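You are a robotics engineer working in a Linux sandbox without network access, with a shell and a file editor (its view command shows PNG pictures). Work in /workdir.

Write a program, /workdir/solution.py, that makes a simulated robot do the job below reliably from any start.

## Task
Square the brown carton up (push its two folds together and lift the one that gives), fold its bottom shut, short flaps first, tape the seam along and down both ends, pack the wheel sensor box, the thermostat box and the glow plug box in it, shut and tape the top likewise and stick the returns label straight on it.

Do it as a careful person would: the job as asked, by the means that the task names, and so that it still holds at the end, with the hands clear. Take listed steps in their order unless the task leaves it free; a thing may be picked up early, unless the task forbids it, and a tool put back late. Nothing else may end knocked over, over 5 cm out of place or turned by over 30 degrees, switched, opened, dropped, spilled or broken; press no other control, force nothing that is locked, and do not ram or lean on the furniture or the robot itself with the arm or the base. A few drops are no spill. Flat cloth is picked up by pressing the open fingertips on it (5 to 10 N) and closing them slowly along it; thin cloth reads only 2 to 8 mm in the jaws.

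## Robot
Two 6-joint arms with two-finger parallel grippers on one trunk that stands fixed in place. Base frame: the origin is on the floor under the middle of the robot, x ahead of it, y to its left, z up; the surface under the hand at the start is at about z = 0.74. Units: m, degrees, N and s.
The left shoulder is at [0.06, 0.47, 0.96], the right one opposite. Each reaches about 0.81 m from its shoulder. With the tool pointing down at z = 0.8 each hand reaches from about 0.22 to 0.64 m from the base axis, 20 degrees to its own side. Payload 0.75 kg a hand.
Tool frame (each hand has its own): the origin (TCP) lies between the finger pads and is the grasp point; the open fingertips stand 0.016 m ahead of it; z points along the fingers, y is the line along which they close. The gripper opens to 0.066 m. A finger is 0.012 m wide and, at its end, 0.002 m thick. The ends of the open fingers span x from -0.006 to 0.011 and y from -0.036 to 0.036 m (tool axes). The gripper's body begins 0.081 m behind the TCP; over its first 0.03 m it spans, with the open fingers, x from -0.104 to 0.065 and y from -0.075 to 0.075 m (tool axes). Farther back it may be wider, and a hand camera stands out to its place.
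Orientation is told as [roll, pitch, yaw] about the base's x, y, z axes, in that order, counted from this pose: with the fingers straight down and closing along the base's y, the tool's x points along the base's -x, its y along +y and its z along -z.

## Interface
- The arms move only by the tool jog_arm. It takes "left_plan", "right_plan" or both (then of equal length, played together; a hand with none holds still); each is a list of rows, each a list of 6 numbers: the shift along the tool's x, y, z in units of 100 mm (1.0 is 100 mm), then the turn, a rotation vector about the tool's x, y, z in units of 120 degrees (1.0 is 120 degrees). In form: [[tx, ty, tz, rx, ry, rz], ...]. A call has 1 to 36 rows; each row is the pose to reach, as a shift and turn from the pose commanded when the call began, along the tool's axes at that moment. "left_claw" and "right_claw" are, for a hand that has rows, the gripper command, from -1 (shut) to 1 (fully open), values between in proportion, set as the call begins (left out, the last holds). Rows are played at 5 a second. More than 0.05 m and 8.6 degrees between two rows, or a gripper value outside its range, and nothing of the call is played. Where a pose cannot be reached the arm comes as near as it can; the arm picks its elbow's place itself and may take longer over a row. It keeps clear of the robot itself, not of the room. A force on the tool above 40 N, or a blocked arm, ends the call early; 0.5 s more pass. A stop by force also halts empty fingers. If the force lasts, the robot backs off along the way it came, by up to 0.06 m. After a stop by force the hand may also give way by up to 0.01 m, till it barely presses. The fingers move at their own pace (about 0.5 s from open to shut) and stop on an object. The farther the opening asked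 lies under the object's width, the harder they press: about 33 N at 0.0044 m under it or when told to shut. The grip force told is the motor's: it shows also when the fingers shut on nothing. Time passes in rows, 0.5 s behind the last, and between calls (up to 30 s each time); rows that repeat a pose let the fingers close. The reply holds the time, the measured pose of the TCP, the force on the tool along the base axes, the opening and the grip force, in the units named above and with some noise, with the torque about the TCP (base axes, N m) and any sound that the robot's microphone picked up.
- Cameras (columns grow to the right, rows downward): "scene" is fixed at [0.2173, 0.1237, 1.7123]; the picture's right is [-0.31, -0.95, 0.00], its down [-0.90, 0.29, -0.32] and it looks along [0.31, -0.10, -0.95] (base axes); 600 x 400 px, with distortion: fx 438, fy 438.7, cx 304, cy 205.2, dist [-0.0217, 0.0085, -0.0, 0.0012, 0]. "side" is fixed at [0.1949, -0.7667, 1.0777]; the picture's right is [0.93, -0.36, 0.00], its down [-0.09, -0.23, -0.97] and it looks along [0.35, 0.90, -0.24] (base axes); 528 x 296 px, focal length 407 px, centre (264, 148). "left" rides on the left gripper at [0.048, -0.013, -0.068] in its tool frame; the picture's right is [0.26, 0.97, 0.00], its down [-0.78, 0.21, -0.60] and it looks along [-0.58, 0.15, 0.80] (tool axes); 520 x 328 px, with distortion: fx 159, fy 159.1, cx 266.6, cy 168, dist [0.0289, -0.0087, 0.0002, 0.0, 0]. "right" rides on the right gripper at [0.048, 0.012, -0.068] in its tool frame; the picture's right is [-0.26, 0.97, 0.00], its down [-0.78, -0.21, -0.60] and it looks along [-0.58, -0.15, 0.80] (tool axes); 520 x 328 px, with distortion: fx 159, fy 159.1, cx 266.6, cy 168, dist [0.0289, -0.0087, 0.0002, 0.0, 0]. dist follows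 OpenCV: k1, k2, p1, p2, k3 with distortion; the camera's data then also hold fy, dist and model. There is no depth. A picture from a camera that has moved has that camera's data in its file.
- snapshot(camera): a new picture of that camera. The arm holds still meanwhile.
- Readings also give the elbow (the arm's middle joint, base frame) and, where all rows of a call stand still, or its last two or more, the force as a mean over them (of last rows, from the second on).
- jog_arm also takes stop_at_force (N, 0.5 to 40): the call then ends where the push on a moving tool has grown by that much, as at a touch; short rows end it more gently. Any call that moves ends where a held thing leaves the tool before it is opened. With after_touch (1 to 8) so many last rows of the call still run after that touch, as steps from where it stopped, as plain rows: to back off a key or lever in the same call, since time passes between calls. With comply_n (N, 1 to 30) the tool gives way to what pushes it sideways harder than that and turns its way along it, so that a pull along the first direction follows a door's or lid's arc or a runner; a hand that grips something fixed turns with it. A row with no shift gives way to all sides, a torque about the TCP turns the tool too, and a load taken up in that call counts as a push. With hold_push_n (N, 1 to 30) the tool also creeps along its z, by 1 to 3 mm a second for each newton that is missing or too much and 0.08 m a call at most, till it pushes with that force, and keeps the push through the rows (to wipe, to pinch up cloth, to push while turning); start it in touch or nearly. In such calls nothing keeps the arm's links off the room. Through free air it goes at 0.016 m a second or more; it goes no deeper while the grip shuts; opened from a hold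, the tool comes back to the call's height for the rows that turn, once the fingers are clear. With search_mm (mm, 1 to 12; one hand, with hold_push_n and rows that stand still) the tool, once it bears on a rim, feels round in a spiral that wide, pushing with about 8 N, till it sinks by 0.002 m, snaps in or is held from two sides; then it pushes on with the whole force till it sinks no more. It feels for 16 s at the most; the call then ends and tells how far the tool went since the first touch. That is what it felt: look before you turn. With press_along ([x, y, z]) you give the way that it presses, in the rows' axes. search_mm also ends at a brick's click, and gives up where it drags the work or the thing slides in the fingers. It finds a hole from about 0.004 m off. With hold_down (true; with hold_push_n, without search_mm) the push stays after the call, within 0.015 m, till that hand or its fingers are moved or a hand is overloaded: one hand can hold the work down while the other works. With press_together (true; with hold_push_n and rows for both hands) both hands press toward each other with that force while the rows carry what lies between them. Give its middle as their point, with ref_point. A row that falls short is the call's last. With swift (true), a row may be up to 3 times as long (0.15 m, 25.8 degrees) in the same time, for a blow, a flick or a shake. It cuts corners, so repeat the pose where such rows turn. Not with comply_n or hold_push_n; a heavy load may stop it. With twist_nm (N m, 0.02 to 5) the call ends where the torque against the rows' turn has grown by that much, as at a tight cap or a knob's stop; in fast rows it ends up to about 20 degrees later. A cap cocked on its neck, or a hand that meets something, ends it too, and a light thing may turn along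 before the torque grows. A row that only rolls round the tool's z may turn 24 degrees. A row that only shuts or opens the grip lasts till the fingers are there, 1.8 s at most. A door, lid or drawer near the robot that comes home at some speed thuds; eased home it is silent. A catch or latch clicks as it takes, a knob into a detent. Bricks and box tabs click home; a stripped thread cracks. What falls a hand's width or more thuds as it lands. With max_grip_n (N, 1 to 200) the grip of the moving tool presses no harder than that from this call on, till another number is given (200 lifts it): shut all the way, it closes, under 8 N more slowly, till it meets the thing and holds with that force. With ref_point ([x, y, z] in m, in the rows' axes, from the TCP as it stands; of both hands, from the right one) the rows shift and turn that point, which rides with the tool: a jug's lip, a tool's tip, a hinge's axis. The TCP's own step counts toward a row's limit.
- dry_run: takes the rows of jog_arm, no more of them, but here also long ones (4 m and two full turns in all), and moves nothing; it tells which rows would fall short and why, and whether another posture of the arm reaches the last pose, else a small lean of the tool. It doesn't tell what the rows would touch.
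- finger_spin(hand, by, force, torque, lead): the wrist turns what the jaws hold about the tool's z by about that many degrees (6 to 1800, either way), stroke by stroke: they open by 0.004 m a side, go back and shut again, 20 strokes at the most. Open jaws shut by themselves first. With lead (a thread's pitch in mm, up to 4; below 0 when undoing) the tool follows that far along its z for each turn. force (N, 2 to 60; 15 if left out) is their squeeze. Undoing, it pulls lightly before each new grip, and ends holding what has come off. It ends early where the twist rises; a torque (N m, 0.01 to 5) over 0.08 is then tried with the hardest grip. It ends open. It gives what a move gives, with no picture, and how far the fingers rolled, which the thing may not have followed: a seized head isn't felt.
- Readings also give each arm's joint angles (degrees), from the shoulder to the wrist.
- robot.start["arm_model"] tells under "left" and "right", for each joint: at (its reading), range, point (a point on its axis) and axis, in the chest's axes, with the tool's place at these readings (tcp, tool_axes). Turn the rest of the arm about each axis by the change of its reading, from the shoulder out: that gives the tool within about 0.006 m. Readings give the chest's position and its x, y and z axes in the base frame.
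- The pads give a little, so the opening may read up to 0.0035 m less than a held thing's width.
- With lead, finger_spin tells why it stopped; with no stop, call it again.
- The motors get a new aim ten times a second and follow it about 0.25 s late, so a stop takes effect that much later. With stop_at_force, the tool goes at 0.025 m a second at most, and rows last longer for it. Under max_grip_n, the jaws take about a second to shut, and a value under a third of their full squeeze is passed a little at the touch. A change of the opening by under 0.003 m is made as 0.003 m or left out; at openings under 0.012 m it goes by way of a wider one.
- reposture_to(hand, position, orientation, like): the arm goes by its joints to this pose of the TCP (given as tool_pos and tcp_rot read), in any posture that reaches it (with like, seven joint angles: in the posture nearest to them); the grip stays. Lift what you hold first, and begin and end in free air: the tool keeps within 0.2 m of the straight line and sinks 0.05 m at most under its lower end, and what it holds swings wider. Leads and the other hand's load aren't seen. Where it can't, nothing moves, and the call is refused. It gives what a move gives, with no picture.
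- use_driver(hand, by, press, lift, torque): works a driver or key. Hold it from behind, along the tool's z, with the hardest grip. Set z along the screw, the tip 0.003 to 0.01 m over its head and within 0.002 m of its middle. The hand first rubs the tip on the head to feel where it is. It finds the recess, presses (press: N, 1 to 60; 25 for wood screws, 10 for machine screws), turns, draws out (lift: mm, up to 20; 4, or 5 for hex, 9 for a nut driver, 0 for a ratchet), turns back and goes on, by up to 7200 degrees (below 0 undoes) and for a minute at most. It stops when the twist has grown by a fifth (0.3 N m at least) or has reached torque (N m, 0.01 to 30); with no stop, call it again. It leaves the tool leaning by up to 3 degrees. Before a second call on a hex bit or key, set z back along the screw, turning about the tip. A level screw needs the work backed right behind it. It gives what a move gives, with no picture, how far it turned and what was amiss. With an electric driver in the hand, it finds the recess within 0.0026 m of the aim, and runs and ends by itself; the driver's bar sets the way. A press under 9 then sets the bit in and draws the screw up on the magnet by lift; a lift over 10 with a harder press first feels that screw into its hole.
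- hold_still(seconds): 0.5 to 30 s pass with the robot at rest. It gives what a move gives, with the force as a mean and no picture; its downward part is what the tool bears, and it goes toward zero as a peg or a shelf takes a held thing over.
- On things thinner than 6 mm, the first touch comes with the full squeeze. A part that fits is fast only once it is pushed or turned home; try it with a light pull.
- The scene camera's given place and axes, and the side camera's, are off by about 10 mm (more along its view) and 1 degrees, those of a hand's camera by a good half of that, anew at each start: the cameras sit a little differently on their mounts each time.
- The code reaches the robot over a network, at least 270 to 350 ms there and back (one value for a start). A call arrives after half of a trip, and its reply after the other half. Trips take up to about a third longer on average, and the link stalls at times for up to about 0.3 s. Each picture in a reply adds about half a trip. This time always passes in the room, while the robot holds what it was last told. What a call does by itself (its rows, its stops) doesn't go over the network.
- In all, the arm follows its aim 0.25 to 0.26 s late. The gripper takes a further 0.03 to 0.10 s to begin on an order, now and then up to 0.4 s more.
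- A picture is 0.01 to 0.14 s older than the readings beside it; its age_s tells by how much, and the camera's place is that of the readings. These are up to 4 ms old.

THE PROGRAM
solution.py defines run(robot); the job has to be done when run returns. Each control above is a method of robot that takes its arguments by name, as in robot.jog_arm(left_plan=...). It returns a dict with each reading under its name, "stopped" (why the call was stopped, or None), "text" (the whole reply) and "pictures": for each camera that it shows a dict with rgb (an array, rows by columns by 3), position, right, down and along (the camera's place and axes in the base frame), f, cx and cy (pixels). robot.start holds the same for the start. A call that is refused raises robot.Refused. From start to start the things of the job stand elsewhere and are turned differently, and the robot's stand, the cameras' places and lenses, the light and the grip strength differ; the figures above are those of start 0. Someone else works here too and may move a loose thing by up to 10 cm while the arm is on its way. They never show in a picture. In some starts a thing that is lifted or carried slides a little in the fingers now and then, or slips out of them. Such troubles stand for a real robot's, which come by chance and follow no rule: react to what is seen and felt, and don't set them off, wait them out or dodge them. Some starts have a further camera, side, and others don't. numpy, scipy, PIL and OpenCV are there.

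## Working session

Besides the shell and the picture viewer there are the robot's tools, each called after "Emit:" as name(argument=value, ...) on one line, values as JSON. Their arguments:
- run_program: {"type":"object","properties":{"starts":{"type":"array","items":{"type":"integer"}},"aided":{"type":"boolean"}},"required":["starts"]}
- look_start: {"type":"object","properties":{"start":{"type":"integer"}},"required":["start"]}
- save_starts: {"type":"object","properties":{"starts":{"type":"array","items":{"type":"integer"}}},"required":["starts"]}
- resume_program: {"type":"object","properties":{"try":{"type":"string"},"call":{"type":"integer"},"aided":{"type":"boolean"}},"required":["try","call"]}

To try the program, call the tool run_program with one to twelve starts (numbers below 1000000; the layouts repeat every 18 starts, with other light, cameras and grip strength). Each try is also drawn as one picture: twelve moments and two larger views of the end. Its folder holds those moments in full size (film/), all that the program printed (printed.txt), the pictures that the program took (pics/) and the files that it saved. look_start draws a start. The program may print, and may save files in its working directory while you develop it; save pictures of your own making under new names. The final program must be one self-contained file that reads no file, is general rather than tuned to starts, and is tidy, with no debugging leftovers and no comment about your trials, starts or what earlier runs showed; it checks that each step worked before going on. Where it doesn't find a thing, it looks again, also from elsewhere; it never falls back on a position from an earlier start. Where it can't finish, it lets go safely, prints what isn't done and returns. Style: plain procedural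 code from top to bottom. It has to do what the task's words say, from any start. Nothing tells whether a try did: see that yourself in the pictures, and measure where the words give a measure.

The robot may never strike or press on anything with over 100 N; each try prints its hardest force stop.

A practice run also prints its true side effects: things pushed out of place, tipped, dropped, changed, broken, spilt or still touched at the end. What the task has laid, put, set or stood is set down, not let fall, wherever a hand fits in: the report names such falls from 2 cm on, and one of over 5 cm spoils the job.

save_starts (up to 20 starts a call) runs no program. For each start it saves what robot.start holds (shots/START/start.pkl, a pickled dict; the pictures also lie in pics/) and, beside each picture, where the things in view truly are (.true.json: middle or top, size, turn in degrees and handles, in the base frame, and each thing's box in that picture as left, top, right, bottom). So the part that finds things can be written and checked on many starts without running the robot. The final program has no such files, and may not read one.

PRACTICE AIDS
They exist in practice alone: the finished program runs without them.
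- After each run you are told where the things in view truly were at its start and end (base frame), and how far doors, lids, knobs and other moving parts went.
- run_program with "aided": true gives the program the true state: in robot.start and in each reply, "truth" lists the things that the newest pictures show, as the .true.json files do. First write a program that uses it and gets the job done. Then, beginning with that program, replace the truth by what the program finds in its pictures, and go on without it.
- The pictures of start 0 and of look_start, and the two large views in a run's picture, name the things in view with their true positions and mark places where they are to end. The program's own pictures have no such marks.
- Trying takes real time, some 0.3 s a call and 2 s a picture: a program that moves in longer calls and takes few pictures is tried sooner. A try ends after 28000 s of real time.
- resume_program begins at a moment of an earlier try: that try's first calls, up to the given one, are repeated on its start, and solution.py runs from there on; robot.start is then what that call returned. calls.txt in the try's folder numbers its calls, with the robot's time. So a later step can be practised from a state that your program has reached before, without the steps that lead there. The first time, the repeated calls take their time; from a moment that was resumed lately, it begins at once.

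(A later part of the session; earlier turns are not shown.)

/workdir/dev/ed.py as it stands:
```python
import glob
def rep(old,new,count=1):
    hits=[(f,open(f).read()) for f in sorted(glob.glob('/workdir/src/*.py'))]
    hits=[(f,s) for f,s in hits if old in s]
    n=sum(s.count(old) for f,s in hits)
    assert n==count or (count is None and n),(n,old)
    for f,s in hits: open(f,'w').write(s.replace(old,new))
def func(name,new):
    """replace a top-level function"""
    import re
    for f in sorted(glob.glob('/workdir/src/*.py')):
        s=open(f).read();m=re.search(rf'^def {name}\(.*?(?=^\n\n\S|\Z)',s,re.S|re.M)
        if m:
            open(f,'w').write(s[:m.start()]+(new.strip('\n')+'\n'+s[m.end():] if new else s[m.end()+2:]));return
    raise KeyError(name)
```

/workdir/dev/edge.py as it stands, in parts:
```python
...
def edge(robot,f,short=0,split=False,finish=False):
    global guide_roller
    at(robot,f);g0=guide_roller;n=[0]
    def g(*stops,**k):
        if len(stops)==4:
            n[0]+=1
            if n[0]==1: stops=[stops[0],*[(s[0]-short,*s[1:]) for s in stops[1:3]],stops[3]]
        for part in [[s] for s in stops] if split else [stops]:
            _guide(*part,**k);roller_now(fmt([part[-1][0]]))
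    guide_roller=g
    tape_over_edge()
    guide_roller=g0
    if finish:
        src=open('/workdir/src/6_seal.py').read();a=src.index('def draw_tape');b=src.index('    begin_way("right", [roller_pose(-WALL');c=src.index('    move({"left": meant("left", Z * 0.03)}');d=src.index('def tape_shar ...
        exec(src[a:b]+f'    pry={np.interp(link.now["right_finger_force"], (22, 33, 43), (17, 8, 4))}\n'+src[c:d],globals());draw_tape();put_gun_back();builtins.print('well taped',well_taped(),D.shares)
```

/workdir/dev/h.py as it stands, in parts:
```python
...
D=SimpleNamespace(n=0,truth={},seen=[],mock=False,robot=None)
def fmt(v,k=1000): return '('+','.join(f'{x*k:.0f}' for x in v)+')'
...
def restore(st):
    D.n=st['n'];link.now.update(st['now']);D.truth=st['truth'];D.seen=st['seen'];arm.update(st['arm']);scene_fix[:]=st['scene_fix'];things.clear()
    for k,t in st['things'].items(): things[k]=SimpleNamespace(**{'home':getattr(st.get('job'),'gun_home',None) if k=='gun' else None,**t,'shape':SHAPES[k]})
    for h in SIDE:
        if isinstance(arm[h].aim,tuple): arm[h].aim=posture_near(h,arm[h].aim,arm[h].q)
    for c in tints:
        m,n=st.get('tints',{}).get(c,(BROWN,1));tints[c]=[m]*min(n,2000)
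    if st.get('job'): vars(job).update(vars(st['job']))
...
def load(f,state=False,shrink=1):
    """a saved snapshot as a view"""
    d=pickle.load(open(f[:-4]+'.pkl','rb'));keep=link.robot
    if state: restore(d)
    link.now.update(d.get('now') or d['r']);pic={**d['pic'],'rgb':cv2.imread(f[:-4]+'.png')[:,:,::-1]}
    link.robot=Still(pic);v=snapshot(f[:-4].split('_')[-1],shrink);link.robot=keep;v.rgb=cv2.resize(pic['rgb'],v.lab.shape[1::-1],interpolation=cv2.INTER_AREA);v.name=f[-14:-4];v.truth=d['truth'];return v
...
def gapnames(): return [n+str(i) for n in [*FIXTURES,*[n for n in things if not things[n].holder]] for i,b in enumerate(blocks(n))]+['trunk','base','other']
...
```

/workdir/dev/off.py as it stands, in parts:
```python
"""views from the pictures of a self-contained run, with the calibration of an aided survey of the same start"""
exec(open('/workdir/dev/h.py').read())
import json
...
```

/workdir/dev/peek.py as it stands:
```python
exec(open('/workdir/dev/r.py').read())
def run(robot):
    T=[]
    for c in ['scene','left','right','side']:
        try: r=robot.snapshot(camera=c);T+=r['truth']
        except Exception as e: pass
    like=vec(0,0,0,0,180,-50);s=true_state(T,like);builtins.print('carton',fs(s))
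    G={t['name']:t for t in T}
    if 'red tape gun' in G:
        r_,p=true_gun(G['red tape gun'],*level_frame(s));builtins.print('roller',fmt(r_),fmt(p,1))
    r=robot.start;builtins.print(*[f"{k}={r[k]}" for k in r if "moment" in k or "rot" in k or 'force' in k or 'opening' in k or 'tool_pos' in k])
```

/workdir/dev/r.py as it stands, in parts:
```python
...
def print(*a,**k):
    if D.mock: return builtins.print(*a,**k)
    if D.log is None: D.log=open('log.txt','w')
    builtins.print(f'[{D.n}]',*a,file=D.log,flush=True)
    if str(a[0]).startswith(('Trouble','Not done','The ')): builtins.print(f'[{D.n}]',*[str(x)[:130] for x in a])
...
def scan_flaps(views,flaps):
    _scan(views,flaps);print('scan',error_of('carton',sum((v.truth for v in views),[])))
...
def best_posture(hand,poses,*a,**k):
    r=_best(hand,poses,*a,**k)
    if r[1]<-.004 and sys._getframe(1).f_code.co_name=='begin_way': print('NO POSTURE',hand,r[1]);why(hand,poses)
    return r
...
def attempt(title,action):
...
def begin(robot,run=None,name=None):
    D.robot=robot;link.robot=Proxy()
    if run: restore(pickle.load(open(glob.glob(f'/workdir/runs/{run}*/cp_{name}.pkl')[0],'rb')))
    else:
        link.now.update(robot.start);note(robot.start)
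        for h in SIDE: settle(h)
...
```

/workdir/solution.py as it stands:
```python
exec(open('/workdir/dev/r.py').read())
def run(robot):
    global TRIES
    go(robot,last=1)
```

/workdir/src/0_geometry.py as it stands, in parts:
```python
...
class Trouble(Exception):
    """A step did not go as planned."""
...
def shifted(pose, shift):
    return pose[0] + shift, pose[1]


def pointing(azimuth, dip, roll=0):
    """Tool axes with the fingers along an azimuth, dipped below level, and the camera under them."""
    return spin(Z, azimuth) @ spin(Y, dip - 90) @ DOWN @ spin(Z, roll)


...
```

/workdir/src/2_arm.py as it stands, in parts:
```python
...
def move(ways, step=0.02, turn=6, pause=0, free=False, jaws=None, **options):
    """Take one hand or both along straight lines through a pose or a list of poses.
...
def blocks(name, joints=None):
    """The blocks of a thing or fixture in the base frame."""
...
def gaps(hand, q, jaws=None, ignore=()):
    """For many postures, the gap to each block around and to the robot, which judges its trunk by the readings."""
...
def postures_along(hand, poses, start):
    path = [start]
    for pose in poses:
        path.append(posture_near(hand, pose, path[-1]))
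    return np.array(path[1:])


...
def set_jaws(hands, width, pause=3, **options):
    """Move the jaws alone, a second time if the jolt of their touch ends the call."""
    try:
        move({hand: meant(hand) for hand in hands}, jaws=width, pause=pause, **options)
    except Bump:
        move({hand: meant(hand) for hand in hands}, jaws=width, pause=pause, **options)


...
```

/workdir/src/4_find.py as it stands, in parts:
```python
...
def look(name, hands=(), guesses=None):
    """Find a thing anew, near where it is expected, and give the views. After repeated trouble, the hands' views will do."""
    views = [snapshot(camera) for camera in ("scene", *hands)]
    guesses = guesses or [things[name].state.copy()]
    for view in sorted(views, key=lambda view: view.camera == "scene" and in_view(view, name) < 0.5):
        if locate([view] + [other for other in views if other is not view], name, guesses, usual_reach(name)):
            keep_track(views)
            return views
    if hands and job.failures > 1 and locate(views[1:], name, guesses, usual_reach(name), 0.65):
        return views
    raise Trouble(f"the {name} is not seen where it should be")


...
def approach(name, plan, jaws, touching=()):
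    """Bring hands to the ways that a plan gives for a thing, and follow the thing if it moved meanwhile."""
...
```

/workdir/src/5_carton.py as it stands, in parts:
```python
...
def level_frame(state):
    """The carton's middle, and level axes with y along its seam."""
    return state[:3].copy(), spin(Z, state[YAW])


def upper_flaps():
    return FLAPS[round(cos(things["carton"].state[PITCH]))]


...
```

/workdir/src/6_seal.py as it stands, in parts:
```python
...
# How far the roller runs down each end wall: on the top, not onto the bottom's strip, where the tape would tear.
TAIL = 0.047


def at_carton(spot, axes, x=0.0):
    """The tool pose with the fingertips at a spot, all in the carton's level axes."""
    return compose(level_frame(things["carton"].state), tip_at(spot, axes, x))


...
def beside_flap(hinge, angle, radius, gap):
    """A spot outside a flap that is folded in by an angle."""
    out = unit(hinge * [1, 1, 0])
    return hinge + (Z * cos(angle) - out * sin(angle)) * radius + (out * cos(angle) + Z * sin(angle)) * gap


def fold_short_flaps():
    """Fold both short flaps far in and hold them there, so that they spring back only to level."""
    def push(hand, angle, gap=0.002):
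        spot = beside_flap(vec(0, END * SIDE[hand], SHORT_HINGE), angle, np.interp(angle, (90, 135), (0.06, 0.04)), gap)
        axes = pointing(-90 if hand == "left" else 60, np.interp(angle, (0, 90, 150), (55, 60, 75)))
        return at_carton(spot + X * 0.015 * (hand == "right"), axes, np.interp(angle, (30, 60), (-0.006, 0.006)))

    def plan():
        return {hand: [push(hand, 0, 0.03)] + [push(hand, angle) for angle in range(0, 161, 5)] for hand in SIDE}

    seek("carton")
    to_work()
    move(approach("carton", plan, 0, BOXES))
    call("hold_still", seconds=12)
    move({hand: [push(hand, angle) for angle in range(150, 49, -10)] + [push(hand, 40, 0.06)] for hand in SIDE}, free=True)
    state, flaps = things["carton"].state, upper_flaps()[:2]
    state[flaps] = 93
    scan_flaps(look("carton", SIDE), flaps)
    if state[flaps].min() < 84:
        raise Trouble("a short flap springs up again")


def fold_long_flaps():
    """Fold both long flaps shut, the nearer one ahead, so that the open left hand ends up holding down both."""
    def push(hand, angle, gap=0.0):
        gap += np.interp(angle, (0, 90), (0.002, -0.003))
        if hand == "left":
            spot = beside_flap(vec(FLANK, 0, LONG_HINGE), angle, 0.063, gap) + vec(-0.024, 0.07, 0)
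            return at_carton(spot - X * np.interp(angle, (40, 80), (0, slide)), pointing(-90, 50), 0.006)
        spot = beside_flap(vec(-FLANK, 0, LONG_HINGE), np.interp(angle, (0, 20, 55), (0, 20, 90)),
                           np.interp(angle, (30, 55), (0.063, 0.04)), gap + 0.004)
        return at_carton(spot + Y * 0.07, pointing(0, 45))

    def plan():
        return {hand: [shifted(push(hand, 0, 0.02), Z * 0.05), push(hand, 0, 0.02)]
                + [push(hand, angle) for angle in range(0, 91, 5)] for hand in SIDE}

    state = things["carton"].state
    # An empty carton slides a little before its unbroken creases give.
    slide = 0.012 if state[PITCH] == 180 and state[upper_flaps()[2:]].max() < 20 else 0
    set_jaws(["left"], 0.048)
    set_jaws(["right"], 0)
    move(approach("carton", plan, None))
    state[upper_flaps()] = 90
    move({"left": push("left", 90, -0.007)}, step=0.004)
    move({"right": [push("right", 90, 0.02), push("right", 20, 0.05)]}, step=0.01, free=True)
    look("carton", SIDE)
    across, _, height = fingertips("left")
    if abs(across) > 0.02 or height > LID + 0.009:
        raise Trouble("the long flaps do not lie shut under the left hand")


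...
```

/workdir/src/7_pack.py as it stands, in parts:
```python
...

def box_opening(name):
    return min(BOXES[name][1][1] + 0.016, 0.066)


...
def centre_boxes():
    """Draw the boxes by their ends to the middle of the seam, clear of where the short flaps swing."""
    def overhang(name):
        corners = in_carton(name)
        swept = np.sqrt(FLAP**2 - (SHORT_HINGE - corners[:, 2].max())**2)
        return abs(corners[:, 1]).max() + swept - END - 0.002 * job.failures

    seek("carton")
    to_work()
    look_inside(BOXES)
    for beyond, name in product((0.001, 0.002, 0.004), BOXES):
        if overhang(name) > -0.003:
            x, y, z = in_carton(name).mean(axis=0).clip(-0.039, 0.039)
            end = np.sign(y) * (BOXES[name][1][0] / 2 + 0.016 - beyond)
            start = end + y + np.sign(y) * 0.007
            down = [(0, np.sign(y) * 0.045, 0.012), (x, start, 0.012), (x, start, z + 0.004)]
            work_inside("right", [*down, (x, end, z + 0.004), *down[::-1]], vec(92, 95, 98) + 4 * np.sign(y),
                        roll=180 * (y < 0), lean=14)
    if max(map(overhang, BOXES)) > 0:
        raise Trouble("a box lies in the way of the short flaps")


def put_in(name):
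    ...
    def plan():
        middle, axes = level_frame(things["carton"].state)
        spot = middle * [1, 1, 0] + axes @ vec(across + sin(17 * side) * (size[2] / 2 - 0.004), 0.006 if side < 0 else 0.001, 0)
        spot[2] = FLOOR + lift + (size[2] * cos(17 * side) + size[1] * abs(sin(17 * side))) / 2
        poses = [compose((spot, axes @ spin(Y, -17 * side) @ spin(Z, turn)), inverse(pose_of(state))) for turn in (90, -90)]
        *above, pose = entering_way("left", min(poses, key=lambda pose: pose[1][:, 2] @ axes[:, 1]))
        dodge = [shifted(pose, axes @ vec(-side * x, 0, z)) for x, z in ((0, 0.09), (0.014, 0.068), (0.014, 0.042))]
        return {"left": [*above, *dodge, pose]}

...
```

View /workdir/v/a.png

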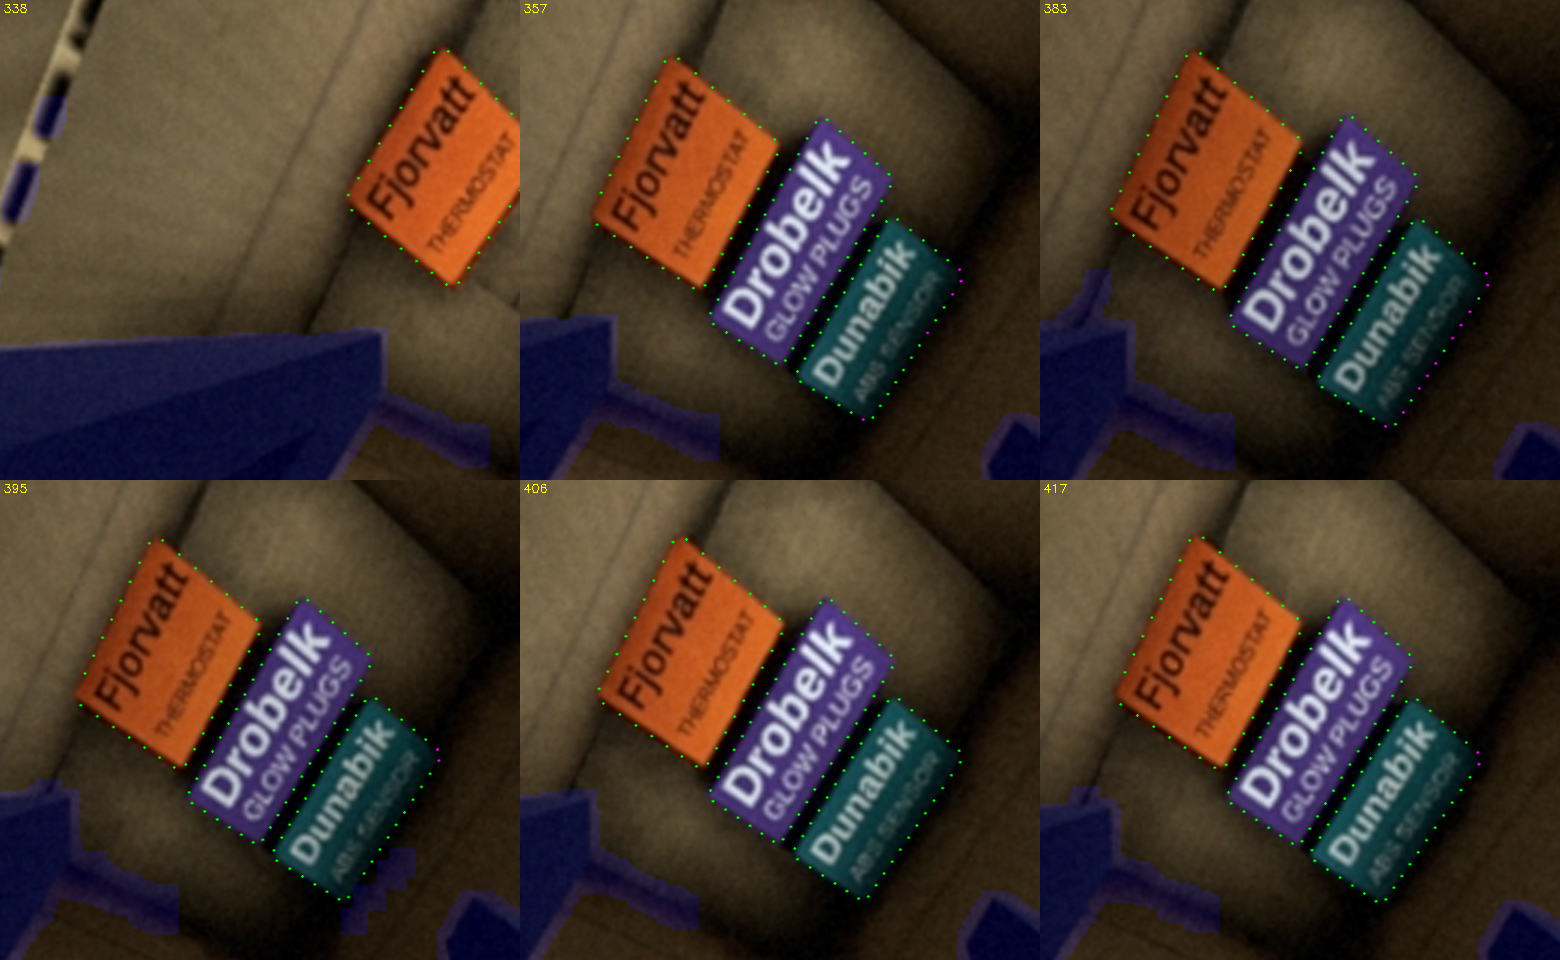

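```bash
cd /workdir; grep "== cp" runs/154_start609/log.txt | tr '\n' ' '
python3 - <<'E'
import sys;sys.path.insert(0,'/workdir/dev')
from ed import *
rep('''    if state[flaps].min() < 84:
        raise Trouble("a short flap springs up again")
''','''    # A box that cannot be centred keeps a flap from being folded far enough; a long flap has to trap that one.
    if state[flaps].min() < (65 if job.placed and job.failures else LEVEL):
        raise Trouble("a short flap springs up again")


def trap_short_flap(folding_ways):
    """Pin down the short flap that springs up, while the other hand bends its long flap over it."""
    def plan():
        axes, way = pointing(-100 if pinning == "left" else 65, 45), folding_ways()[folding]
        return {pinning: [at_carton(vec(0.03, 0.08, 0) * SIDE[pinning] + Z * (LID + z), axes, 0.006) for z in (0.04, -0.012)],
                folding: way + [shifted(way[-1], Z * 0.075)]}

    state, flaps = things["carton"].state, upper_flaps()
    pinning, folding = sorted(SIDE, key=dict(zip(SIDE, state[flaps])).get)
    set_jaws([pinning], 0)
    ways = approach("carton", plan, None)
    move({pinning: ways[pinning]}, step=0.008)
    move({folding: ways[folding]}, free=True)
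    move({pinning: ways[pinning][0]}, free=True)
    state[flaps] = 88, 88, 52 * (folding == "right"), 52 * (folding == "left")
    scan_flaps(look("carton", SIDE), flaps[2:])
''')
rep('''    set_jaws(["left"], 0.048)
    set_jaws(["right"], 0)
    move(approach("carton", plan, None))
''','''    set_jaws(["left"], 0.048)
    set_jaws(["right"], 0)
    if state[upper_flaps()[:2]].min() < LEVEL:
        trap_short_flap(plan)
        set_jaws(["left"], 0.048)
    move(approach("carton", plan, None))
''')
rep('''TAIL = 0.047
''','''TAIL = 0.047
# From this angle on, a short flap lies low enough for the long ones to be folded over it.
LEVEL = 84
''')
rep('0.006 if side < 0 else 0.001','0.004 if side < 0 else 0.001')
rep(' - END - 0.002 * job.failures',' - END')
rep('''    if max(map(overhang, BOXES)) > 0:
        raise Trouble("a box lies in the way of the short flaps")
''','''    if max(map(overhang, BOXES)) > 0 and not job.failures:
        raise Trouble("a box lies in the way of the short flaps")
''')
E
cat > dev/trap.py <<'E'
"""stage a springy short flap by folding it only part of the way"""
exec(open('/workdir/dev/r.py').read())
def weak(side,limit=138):
    src=open('/workdir/src/6_seal.py').read();a=src.index('def fold_short_flaps');b=src.index('def trap_short_flap')
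    s=src[a:b].replace("        spot = beside_flap(",f"        angle=min(angle,{limit}) if hand=='{side}' and job.placed else angle\n        spot = beside_flap(").replace(' and job.failures','')
    exec(s,globals());STEPS[10]=(STEPS[10][0],fold_short_flaps)
def trial(robot,run,side,limit=138):
    weak(side,limit);begin(robot,run,10);D.trace=('fold_long_flaps',);D.cams=('scene','left','right')
    fold_short_flaps();attempt('long',fold_long_flaps)
E
grep -n "def upper_flaps" -A3 src/5_carton.py; grep -n "def level_frame" -A4 src/*.py
printf "exec(open('/workdir/dev/trap.py').read())\ndef run(robot): trial(robot,'154_start609','left')\n" > solution.py
```

```text
[51] == cp 1 t=124 [82] == cp 2 t=225 [141] == cp 3 t=371 [155] == cp 4 t=415 [226] == cp 5 t=580 [284] == cp 6 t=728 [306] == cp 7 t=786 [316] == cp t316 t=819 [343] == cp 8 t=877 [377] == cp 9 t=980 [381] == cp 10 t=987 [396] == cp 11 t=1039 [471] == cp 12 t=1213 12:def upper_flaps():
13-    return FLAPS[round(cos(things["carton"].state[PITCH]))]
14-
15-
src/5_carton.py:7:def level_frame(state):
src/5_carton.py-8-    """The carton's middle, and level axes with y along its seam."""
src/5_carton.py-9-    return state[:3].copy(), spin(Z, state[YAW])
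src/5_carton.py-10-
src/5_carton.py-11-
```

```bash
cd /workdir && cat > /tmp/o2.py <<'E'
exec(open('/workdir/dev/h.py').read())
class Stop(Exception): pass
def approach(name,plan,*a):
    ways=plan();pin=min(ways,key=lambda h:len(ways[h]));fo=max(ways,key=lambda h:len(ways[h]));Q={}
    for h,w in ways.items():
        q,r=best_posture(h,w,None,('bench','carton',*SIDE));print('  ',h,'room',round(r,4),end='')
        Q[h]=postures_along(h,w,q)
    N=gapnames()
    for k in (0,1):
        g=gaps(pin,Q[pin][k:k+1])[0];print(' pin',[(n,int(x*1000)) for n,x in zip(N,g) if x<.012 and n!='other'],end='')
    arm[pin].q=Q[pin][1]-arm[pin].fix[:6];print(' other',(gaps(fo,Q[fo])[:,-1]*1000).astype(int).min(),end='')
    st=things['carton'].state;i=upper_flaps()[2 if fo=='right' else 3];L=[]
    for a in range(0,91,15): st[i]=a;L.append(int(1000*gaps(pin,Q[pin][1:2])[0][N.index(f'carton{i-7}')]))
    print(' sweep',L,fmt((blocks('carton')[i-7].middle-st[:3])@level_frame(st)[1]))
    raise Stop
def set_jaws(hands,w,**k):
    for h in hands: link.now[h+'_opening']=w
for run in ('154_start609','154_start303','154_start520','126_start312','141_start600'):
  for k in (0,1):
    restore(pickle.load(open(f'/workdir/runs/{run}/cp_11.pkl','rb')));things['carton'].state[upper_flaps()[k]]=78
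    try: fold_long_flaps()
    except Stop: pass
E
python3 /tmp/o2.py
```

```text
   left room 0.0097   right room 0.012 pin [('carton6', 8)] pin [('carton4', -2), ('carton6', 5)] other 42 sweep [4, -6, -11, -7, -15, -8, -5] (44,4,50)
   right room 0.012   left room 0.012 pin [('carton7', -5)] pin [('carton5', -3), ('carton7', -10)] other 120 sweep [-11, -20, -15, -11, -13, -9, -5] (-44,-4,50)
   left room 0.011   right room 0.012 pin [('carton6', 7)] pin [('carton4', -2), ('carton6', 4)] other 42 sweep [4, -6, -11, -7, -15, -8, -5] (44,4,50)
   right room 0.012   left room 0.012 pin [('carton7', -6)] pin [('carton5', -3), ('carton7', -11)] other 120 sweep [-11, -21, -15, -11, -13, -9, -5] (-44,-4,50)
   left room 0.012   right room 0.012 pin [('carton6', 6)] pin [('carton4', -2), ('carton6', 4)] other 42 sweep [4, -5, -11, -7, -15, -8, -5] (44,4,50)
   right room 0.012   left room 0.012 pin [('carton7', -6)] pin [('carton5', -3), ('carton7', -11)] other 120 sweep [-11, -20, -15, -11, -13, -9, -5] (-44,-4,50)
   left room 0.012   right room 0.012 pin [('carton6', 7)] pin [('carton4', -2), ('carton6', 4)] other 42 sweep [4, -5, -10, -6, -15, -8, -5] (44,3,50)
   right room 0.012   left room 0.012 pin [('carton7', -7)] pin [('carton5', -3), ('carton7', -11)] other 120 sweep [-11, -20, -14, -11, -13, -9, -5] (-44,-3,50)
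   left room 0.0101   right room 0.012 pin [('carton6', 10)] pin [('carton4', -2), ('carton6', 6)] other 42 sweep [4, -5, -10, -6, -15, -8, -5] (44,3,50)
   right room 0.012   left room 0.012 pin [('carton7', -5)] pin [('carton5', -3), ('carton7', -10)] other 120 sweep [-11, -19, -14, -11, -13, -9, -5] (-44,-3,50)
```

```bash
cd /workdir && python3 - <<'E'
import sys;sys.path.insert(0,'/workdir/dev')
from ed import *
rep('52 * (folding == "right"), 52 * (folding == "left")','52 * (folding == "left"), 52 * (folding == "right")')
rep('pointing(-100 if pinning == "left" else 65, 45)','pointing(-90 * SIDE[pinning] - 10, 45)')
E
sed -i "s/\[2 if fo=='right' else 3\]/[3 if fo=='right' else 2]/" /tmp/o2.py; python3 /tmp/o2.py
```

```text
   left room 0.0097   right room 0.012 pin [('carton6', 8)] pin [('carton4', -2), ('carton6', 5)] other 42 sweep [81, 62, 47, 30, 18, 15, 20] (-44,-4,50)
   right room 0.012   left room 0.012 pin [('carton7', 8)] pin [('carton5', -2), ('carton7', 5)] other 120 sweep [81, 62, 47, 30, 18, 15, 20] (44,4,50)
   left room 0.011   right room 0.012 pin [('carton6', 7)] pin [('carton4', -2), ('carton6', 4)] other 42 sweep [81, 62, 47, 30, 18, 15, 20] (-44,-4,50)
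   right room 0.012   left room 0.012 pin [('carton7', 7)] pin [('carton5', -2), ('carton7', 4)] other 120 sweep [81, 62, 47, 30, 18, 15, 20] (44,4,50)
   left room 0.012   right room 0.012 pin [('carton6', 6)] pin [('carton4', -2), ('carton6', 4)] other 42 sweep [81, 62, 47, 30, 18, 15, 20] (-44,-4,50)
   right room 0.012   left room 0.012 pin [('carton7', 7)] pin [('carton5', -2), ('carton7', 4)] other 120 sweep [81, 62, 47, 30, 18, 15, 20] (44,4,50)
   left room 0.012   right room 0.012 pin [('carton6', 7)] pin [('carton4', -2), ('carton6', 4)] other 42 sweep [80, 62, 46, 30, 18, 15, 20] (-44,-3,50)
   right room 0.012   left room 0.012 pin [('carton7', 6)] pin [('carton5', -2), ('carton7', 4)] other 120 sweep [80, 62, 46, 30, 18, 15, 20] (44,3,50)
   left room 0.0101   right room 0.012 pin [('carton6', 10)] pin [('carton4', -2), ('carton6', 6)] other 42 sweep [80, 61, 46, 30, 18, 15, 20] (-44,-3,50)
   right room 0.012   left room 0.012 pin [('carton7', 8)] pin [('carton5', -2), ('carton7', 5)] other 120 sweep [80, 61, 46, 30, 18, 15, 20] (44,3,50)
```

```bash
cd /workdir && sed -i 's/vec(0.03, 0.08, 0) \* SIDE/vec(0.026, 0.08, 0) * SIDE/' src/6_seal.py && cat solution.py
```

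```text
exec(open('/workdir/dev/trap.py').read())
def run(robot): trial(robot,'154_start609','left')
```

Emit:
resume_program(try="154_start609", call=381, aided=true)

```text
start 609: the program ran to its end; ended at 1134 s after 97 calls; force stops 0; side effects: returns carton front top is still touched; returns carton back top is still touched; picture: runs/171_start609/film.png
truly, at the start (base frame, m): wheel sensor box middle [0.404, 0.362, 0.758], turned 173.0 degrees; brown carton inside top [0.435, 0.065, 0.828], turned -90.0 degrees; thermostat box middle [0.462, 0.237, 0.76], turned 87.0 degrees; glow plug box middle [0.627, 0.277, 0.754], turned -83.0 degrees; returns label middle [0.405, -0.33, 0.815], turned -90.0 degrees; brown carton left bottom flap middle [0.39, 0.1, 0.749], turned to 0.0 degrees (shut 90.0, open 0.0); brown carton front bottom flap middle [0.386, 0.065, 0.742], turned to 0.0 degrees (shut 90.0, open 0.0); brown carton left wall middle [0.48, 0.1, 0.749], turned to 2.0 degrees (shut 90.0, open 0.0); brown carton back bottom flap middle [0.386, -0.105, 0.752], turned to 0.0 degrees (shut 90.0, open 0.0); brown carton right bottom flap middle [0.39, -0.14, 0.745], turned to -0.0 degrees (shut 90.0, open 0.0); brown carton left top flap middle [0.57, 0.1, 0.749], turned to 0.0 degrees (shut 90.0, open 0.0); brown carton front top flap middle [0.574, 0.065, 0.742], turned to 0.0 degrees (shut 90.0, open 0.0); brown carton back wall middle [0.48, -0.105, 0.752], turned to 178.0 degrees (shut 90.0, open 0.0); brown carton back top flap middle [0.574, -0.105, 0.752], turned to 0.0 degrees (shut 90.0, open 0.0); label feeder middle [0.431, -0.33, 0.777], turned -90.0 degrees
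truly, at the end (base frame, m): brown carton middle [0.446, -0.031, 0.793], turned -45.0 degrees; wheel sensor box middle [0.349, -0.136, 0.766], turned 137.0 degrees; brown carton inside top [0.385, -0.093, 0.749], turned -45.0 degrees; thermostat box middle [0.426, -0.061, 0.766], turned -47.0 degrees; glow plug box middle [0.389, -0.099, 0.762], turned -46.0 degrees; returns label middle [0.405, -0.33, 0.815], turned -90.0 degrees; brown carton left top flap middle [0.331, -0.038, 0.844], turned to 83.9 degrees (shut 90.0, open 0.0); brown carton front top flap middle [0.443, -0.033, 0.887], turned to 3.9 degrees (shut 90.0, open 0.0); brown carton back top flap middle [0.332, -0.152, 0.886], turned to 10.2 degrees (shut 90.0, open 0.0); brown carton left wall middle [0.3, -0.009, 0.792], turned to 88.0 degrees (shut 90.0, open 0.0); brown carton left bottom flap middle [0.332, -0.038, 0.746], turned to 89.8 degrees (shut 90.0, open 0.0); brown carton front bottom flap middle [0.416, -0.062, 0.743], turned to 90.0 degrees (shut 90.0, open 0.0); brown carton right top flap middle [0.441, -0.151, 0.841], turned to 89.1 degrees (shut 90.0, open 0.0); brown carton back wall middle [0.327, -0.158, 0.793], turned to 92.0 degrees (shut 90.0, open 0.0); brown carton back bottom flap middle [0.358, -0.128, 0.743], turned to 90.0 degrees (shut 90.0, open 0.0); brown carton right bottom flap middle [0.442, -0.152, 0.747], turned to 89.8 degrees (shut 90.0, open 0.0)
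truly, parts that move: brown carton left bottom flap turns from 90 (shut) to 0 (open) degrees: 0 at the start, -1 to 152.2 on the way, 89.8 at the end; brown carton front bottom flap turns from 90 (shut) to 0 (open) degrees: 0 at the start, -0.4 to 90.3 on the way, 90 at the end; brown carton left wall turns from 90 (shut) to 0 (open) degrees: 2 at the start, 2 to 135 on the way, 88 at the end; brown carton back bottom flap turns from 90 (shut) to 0 (open) degrees: 0 at the start, 0 to 90.3 on the way, 90 at the end; brown carton right bottom flap turns from 90 (shut) to 0 (open) degrees: -0 at the start, -1 to 146.3 on the way, 89.8 at the end; brown carton left top flap turns from 90 (shut) to 0 (open) degrees: 0 at the start, -0.3 to 133.3 on the way, 83.9 at the end; brown carton front top flap turns from 90 (shut) to 0 (open) degrees: 0 at the start, -1.3 to 13.6 on the way, 3.9 at the end; brown carton back wall turns from 90 (shut) to 0 (open) degrees: 178 at the start, 45.1 to 178 on the way, 92 at the end
[478] Trouble while long: the carton is not seen where it should be.
```

```bash
cd /workdir; ls; ls src dev; cat dev/build.sh; cat dev/stub.sh; cat dev/trap.py; wc -l src/*
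```

```text
__pycache__
dev
old
pics
runs
shots
solution.py
src
start0
v
dev:
__pycache__
boxes.py
build.sh
camfit.py
cl.py
cm.py
e1.py
e_block.py
e_end.py
e_flaps.py
e_flip.py
e_fork.py
e_gundown.py
e_hold.py
e_label.py
e_label2.py
e_pack.py
e_pin.py
e_roll.py
e_short.py
e_square.py
e_squeeze.py
e_squeeze2.py
e_tape.py
e_top.py
e_turn.py
e_wall.py
e_yaw.py
ed.py
edge.py
end.py
et.py
et2.py
h.py
ins.py
joff.py
layouts.pkl
lg.sh
lg2.py
lg3.py
lg4.py
lg5.py
lib.py
lih.pkl
lih.py
lih0.pkl
load.py
mk.sh
mock.py
mont.py
off.py
peek.py
perch.py
pin.py
pk.py
pl.sh
pm.py
putin.py
r.py
red.py
rl.py
rx.py
sh.py
solution_119.py
solution_127.py
solution_131.py
solution_140.py
solution_155.py
solution_161.py
solution_162.py
stub.sh
sv.py
t_carton.py
t_design.py
t_dims.py
t_dry.py
t_find.py
t_kin.py
t_layouts.py
t_leaf.py
t_sag.py
tails.py
tc.py
tl.py
tq.py
trap.py
wall2.py
wall3.py
wall4.py
win.py

src:
0_geometry.py
1_things.py
2_arm.py
3_sight.py
4_find.py
5_carton.py
6_seal.py
7_pack.py
8_job.py
#!/bin/bash
# concatenate src into solution.py
cd /workdir; python3 - <<'PY'
import glob
open('solution.py','w').write('\n\n\n'.join(open(f).read().strip('\n') for f in sorted(glob.glob('src/*.py')))+'\n')
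PY
python3 -m py_compile solution.py && wc -l solution.py
#!/bin/bash
# stub.sh 'body of run'
printf "exec(open('/workdir/dev/r.py').read())\ndef run(robot):\n    global TRIES\n    %s\n" "$1" > /workdir/solution.py
"""stage a springy short flap by folding it only part of the way"""
exec(open('/workdir/dev/r.py').read())
def weak(side,limit=138):
    src=open('/workdir/src/6_seal.py').read();a=src.index('def fold_short_flaps');b=src.index('def trap_short_flap')
    s=src[a:b].replace("        spot = beside_flap(",f"        angle=min(angle,{limit}) if hand=='{side}' and job.placed else angle\n        spot = beside_flap(").replace(' and job.failures','')
    exec(s,globals());STEPS[10]=(STEPS[10][0],fold_short_flaps)
def trial(robot,run,side,limit=138):
    weak(side,limit);begin(robot,run,10);D.trace=('fold_long_flaps',);D.cams=('scene','left','right')
    fold_short_flaps();attempt('long',fold_long_flaps)
   92 src/0_geometry.py
   96 src/1_things.py
  423 src/2_arm.py
  237 src/3_sight.py
  177 src/4_find.py
  260 src/5_carton.py
  326 src/6_seal.py
  325 src/7_pack.py
   98 src/8_job.py
 2034 total
```

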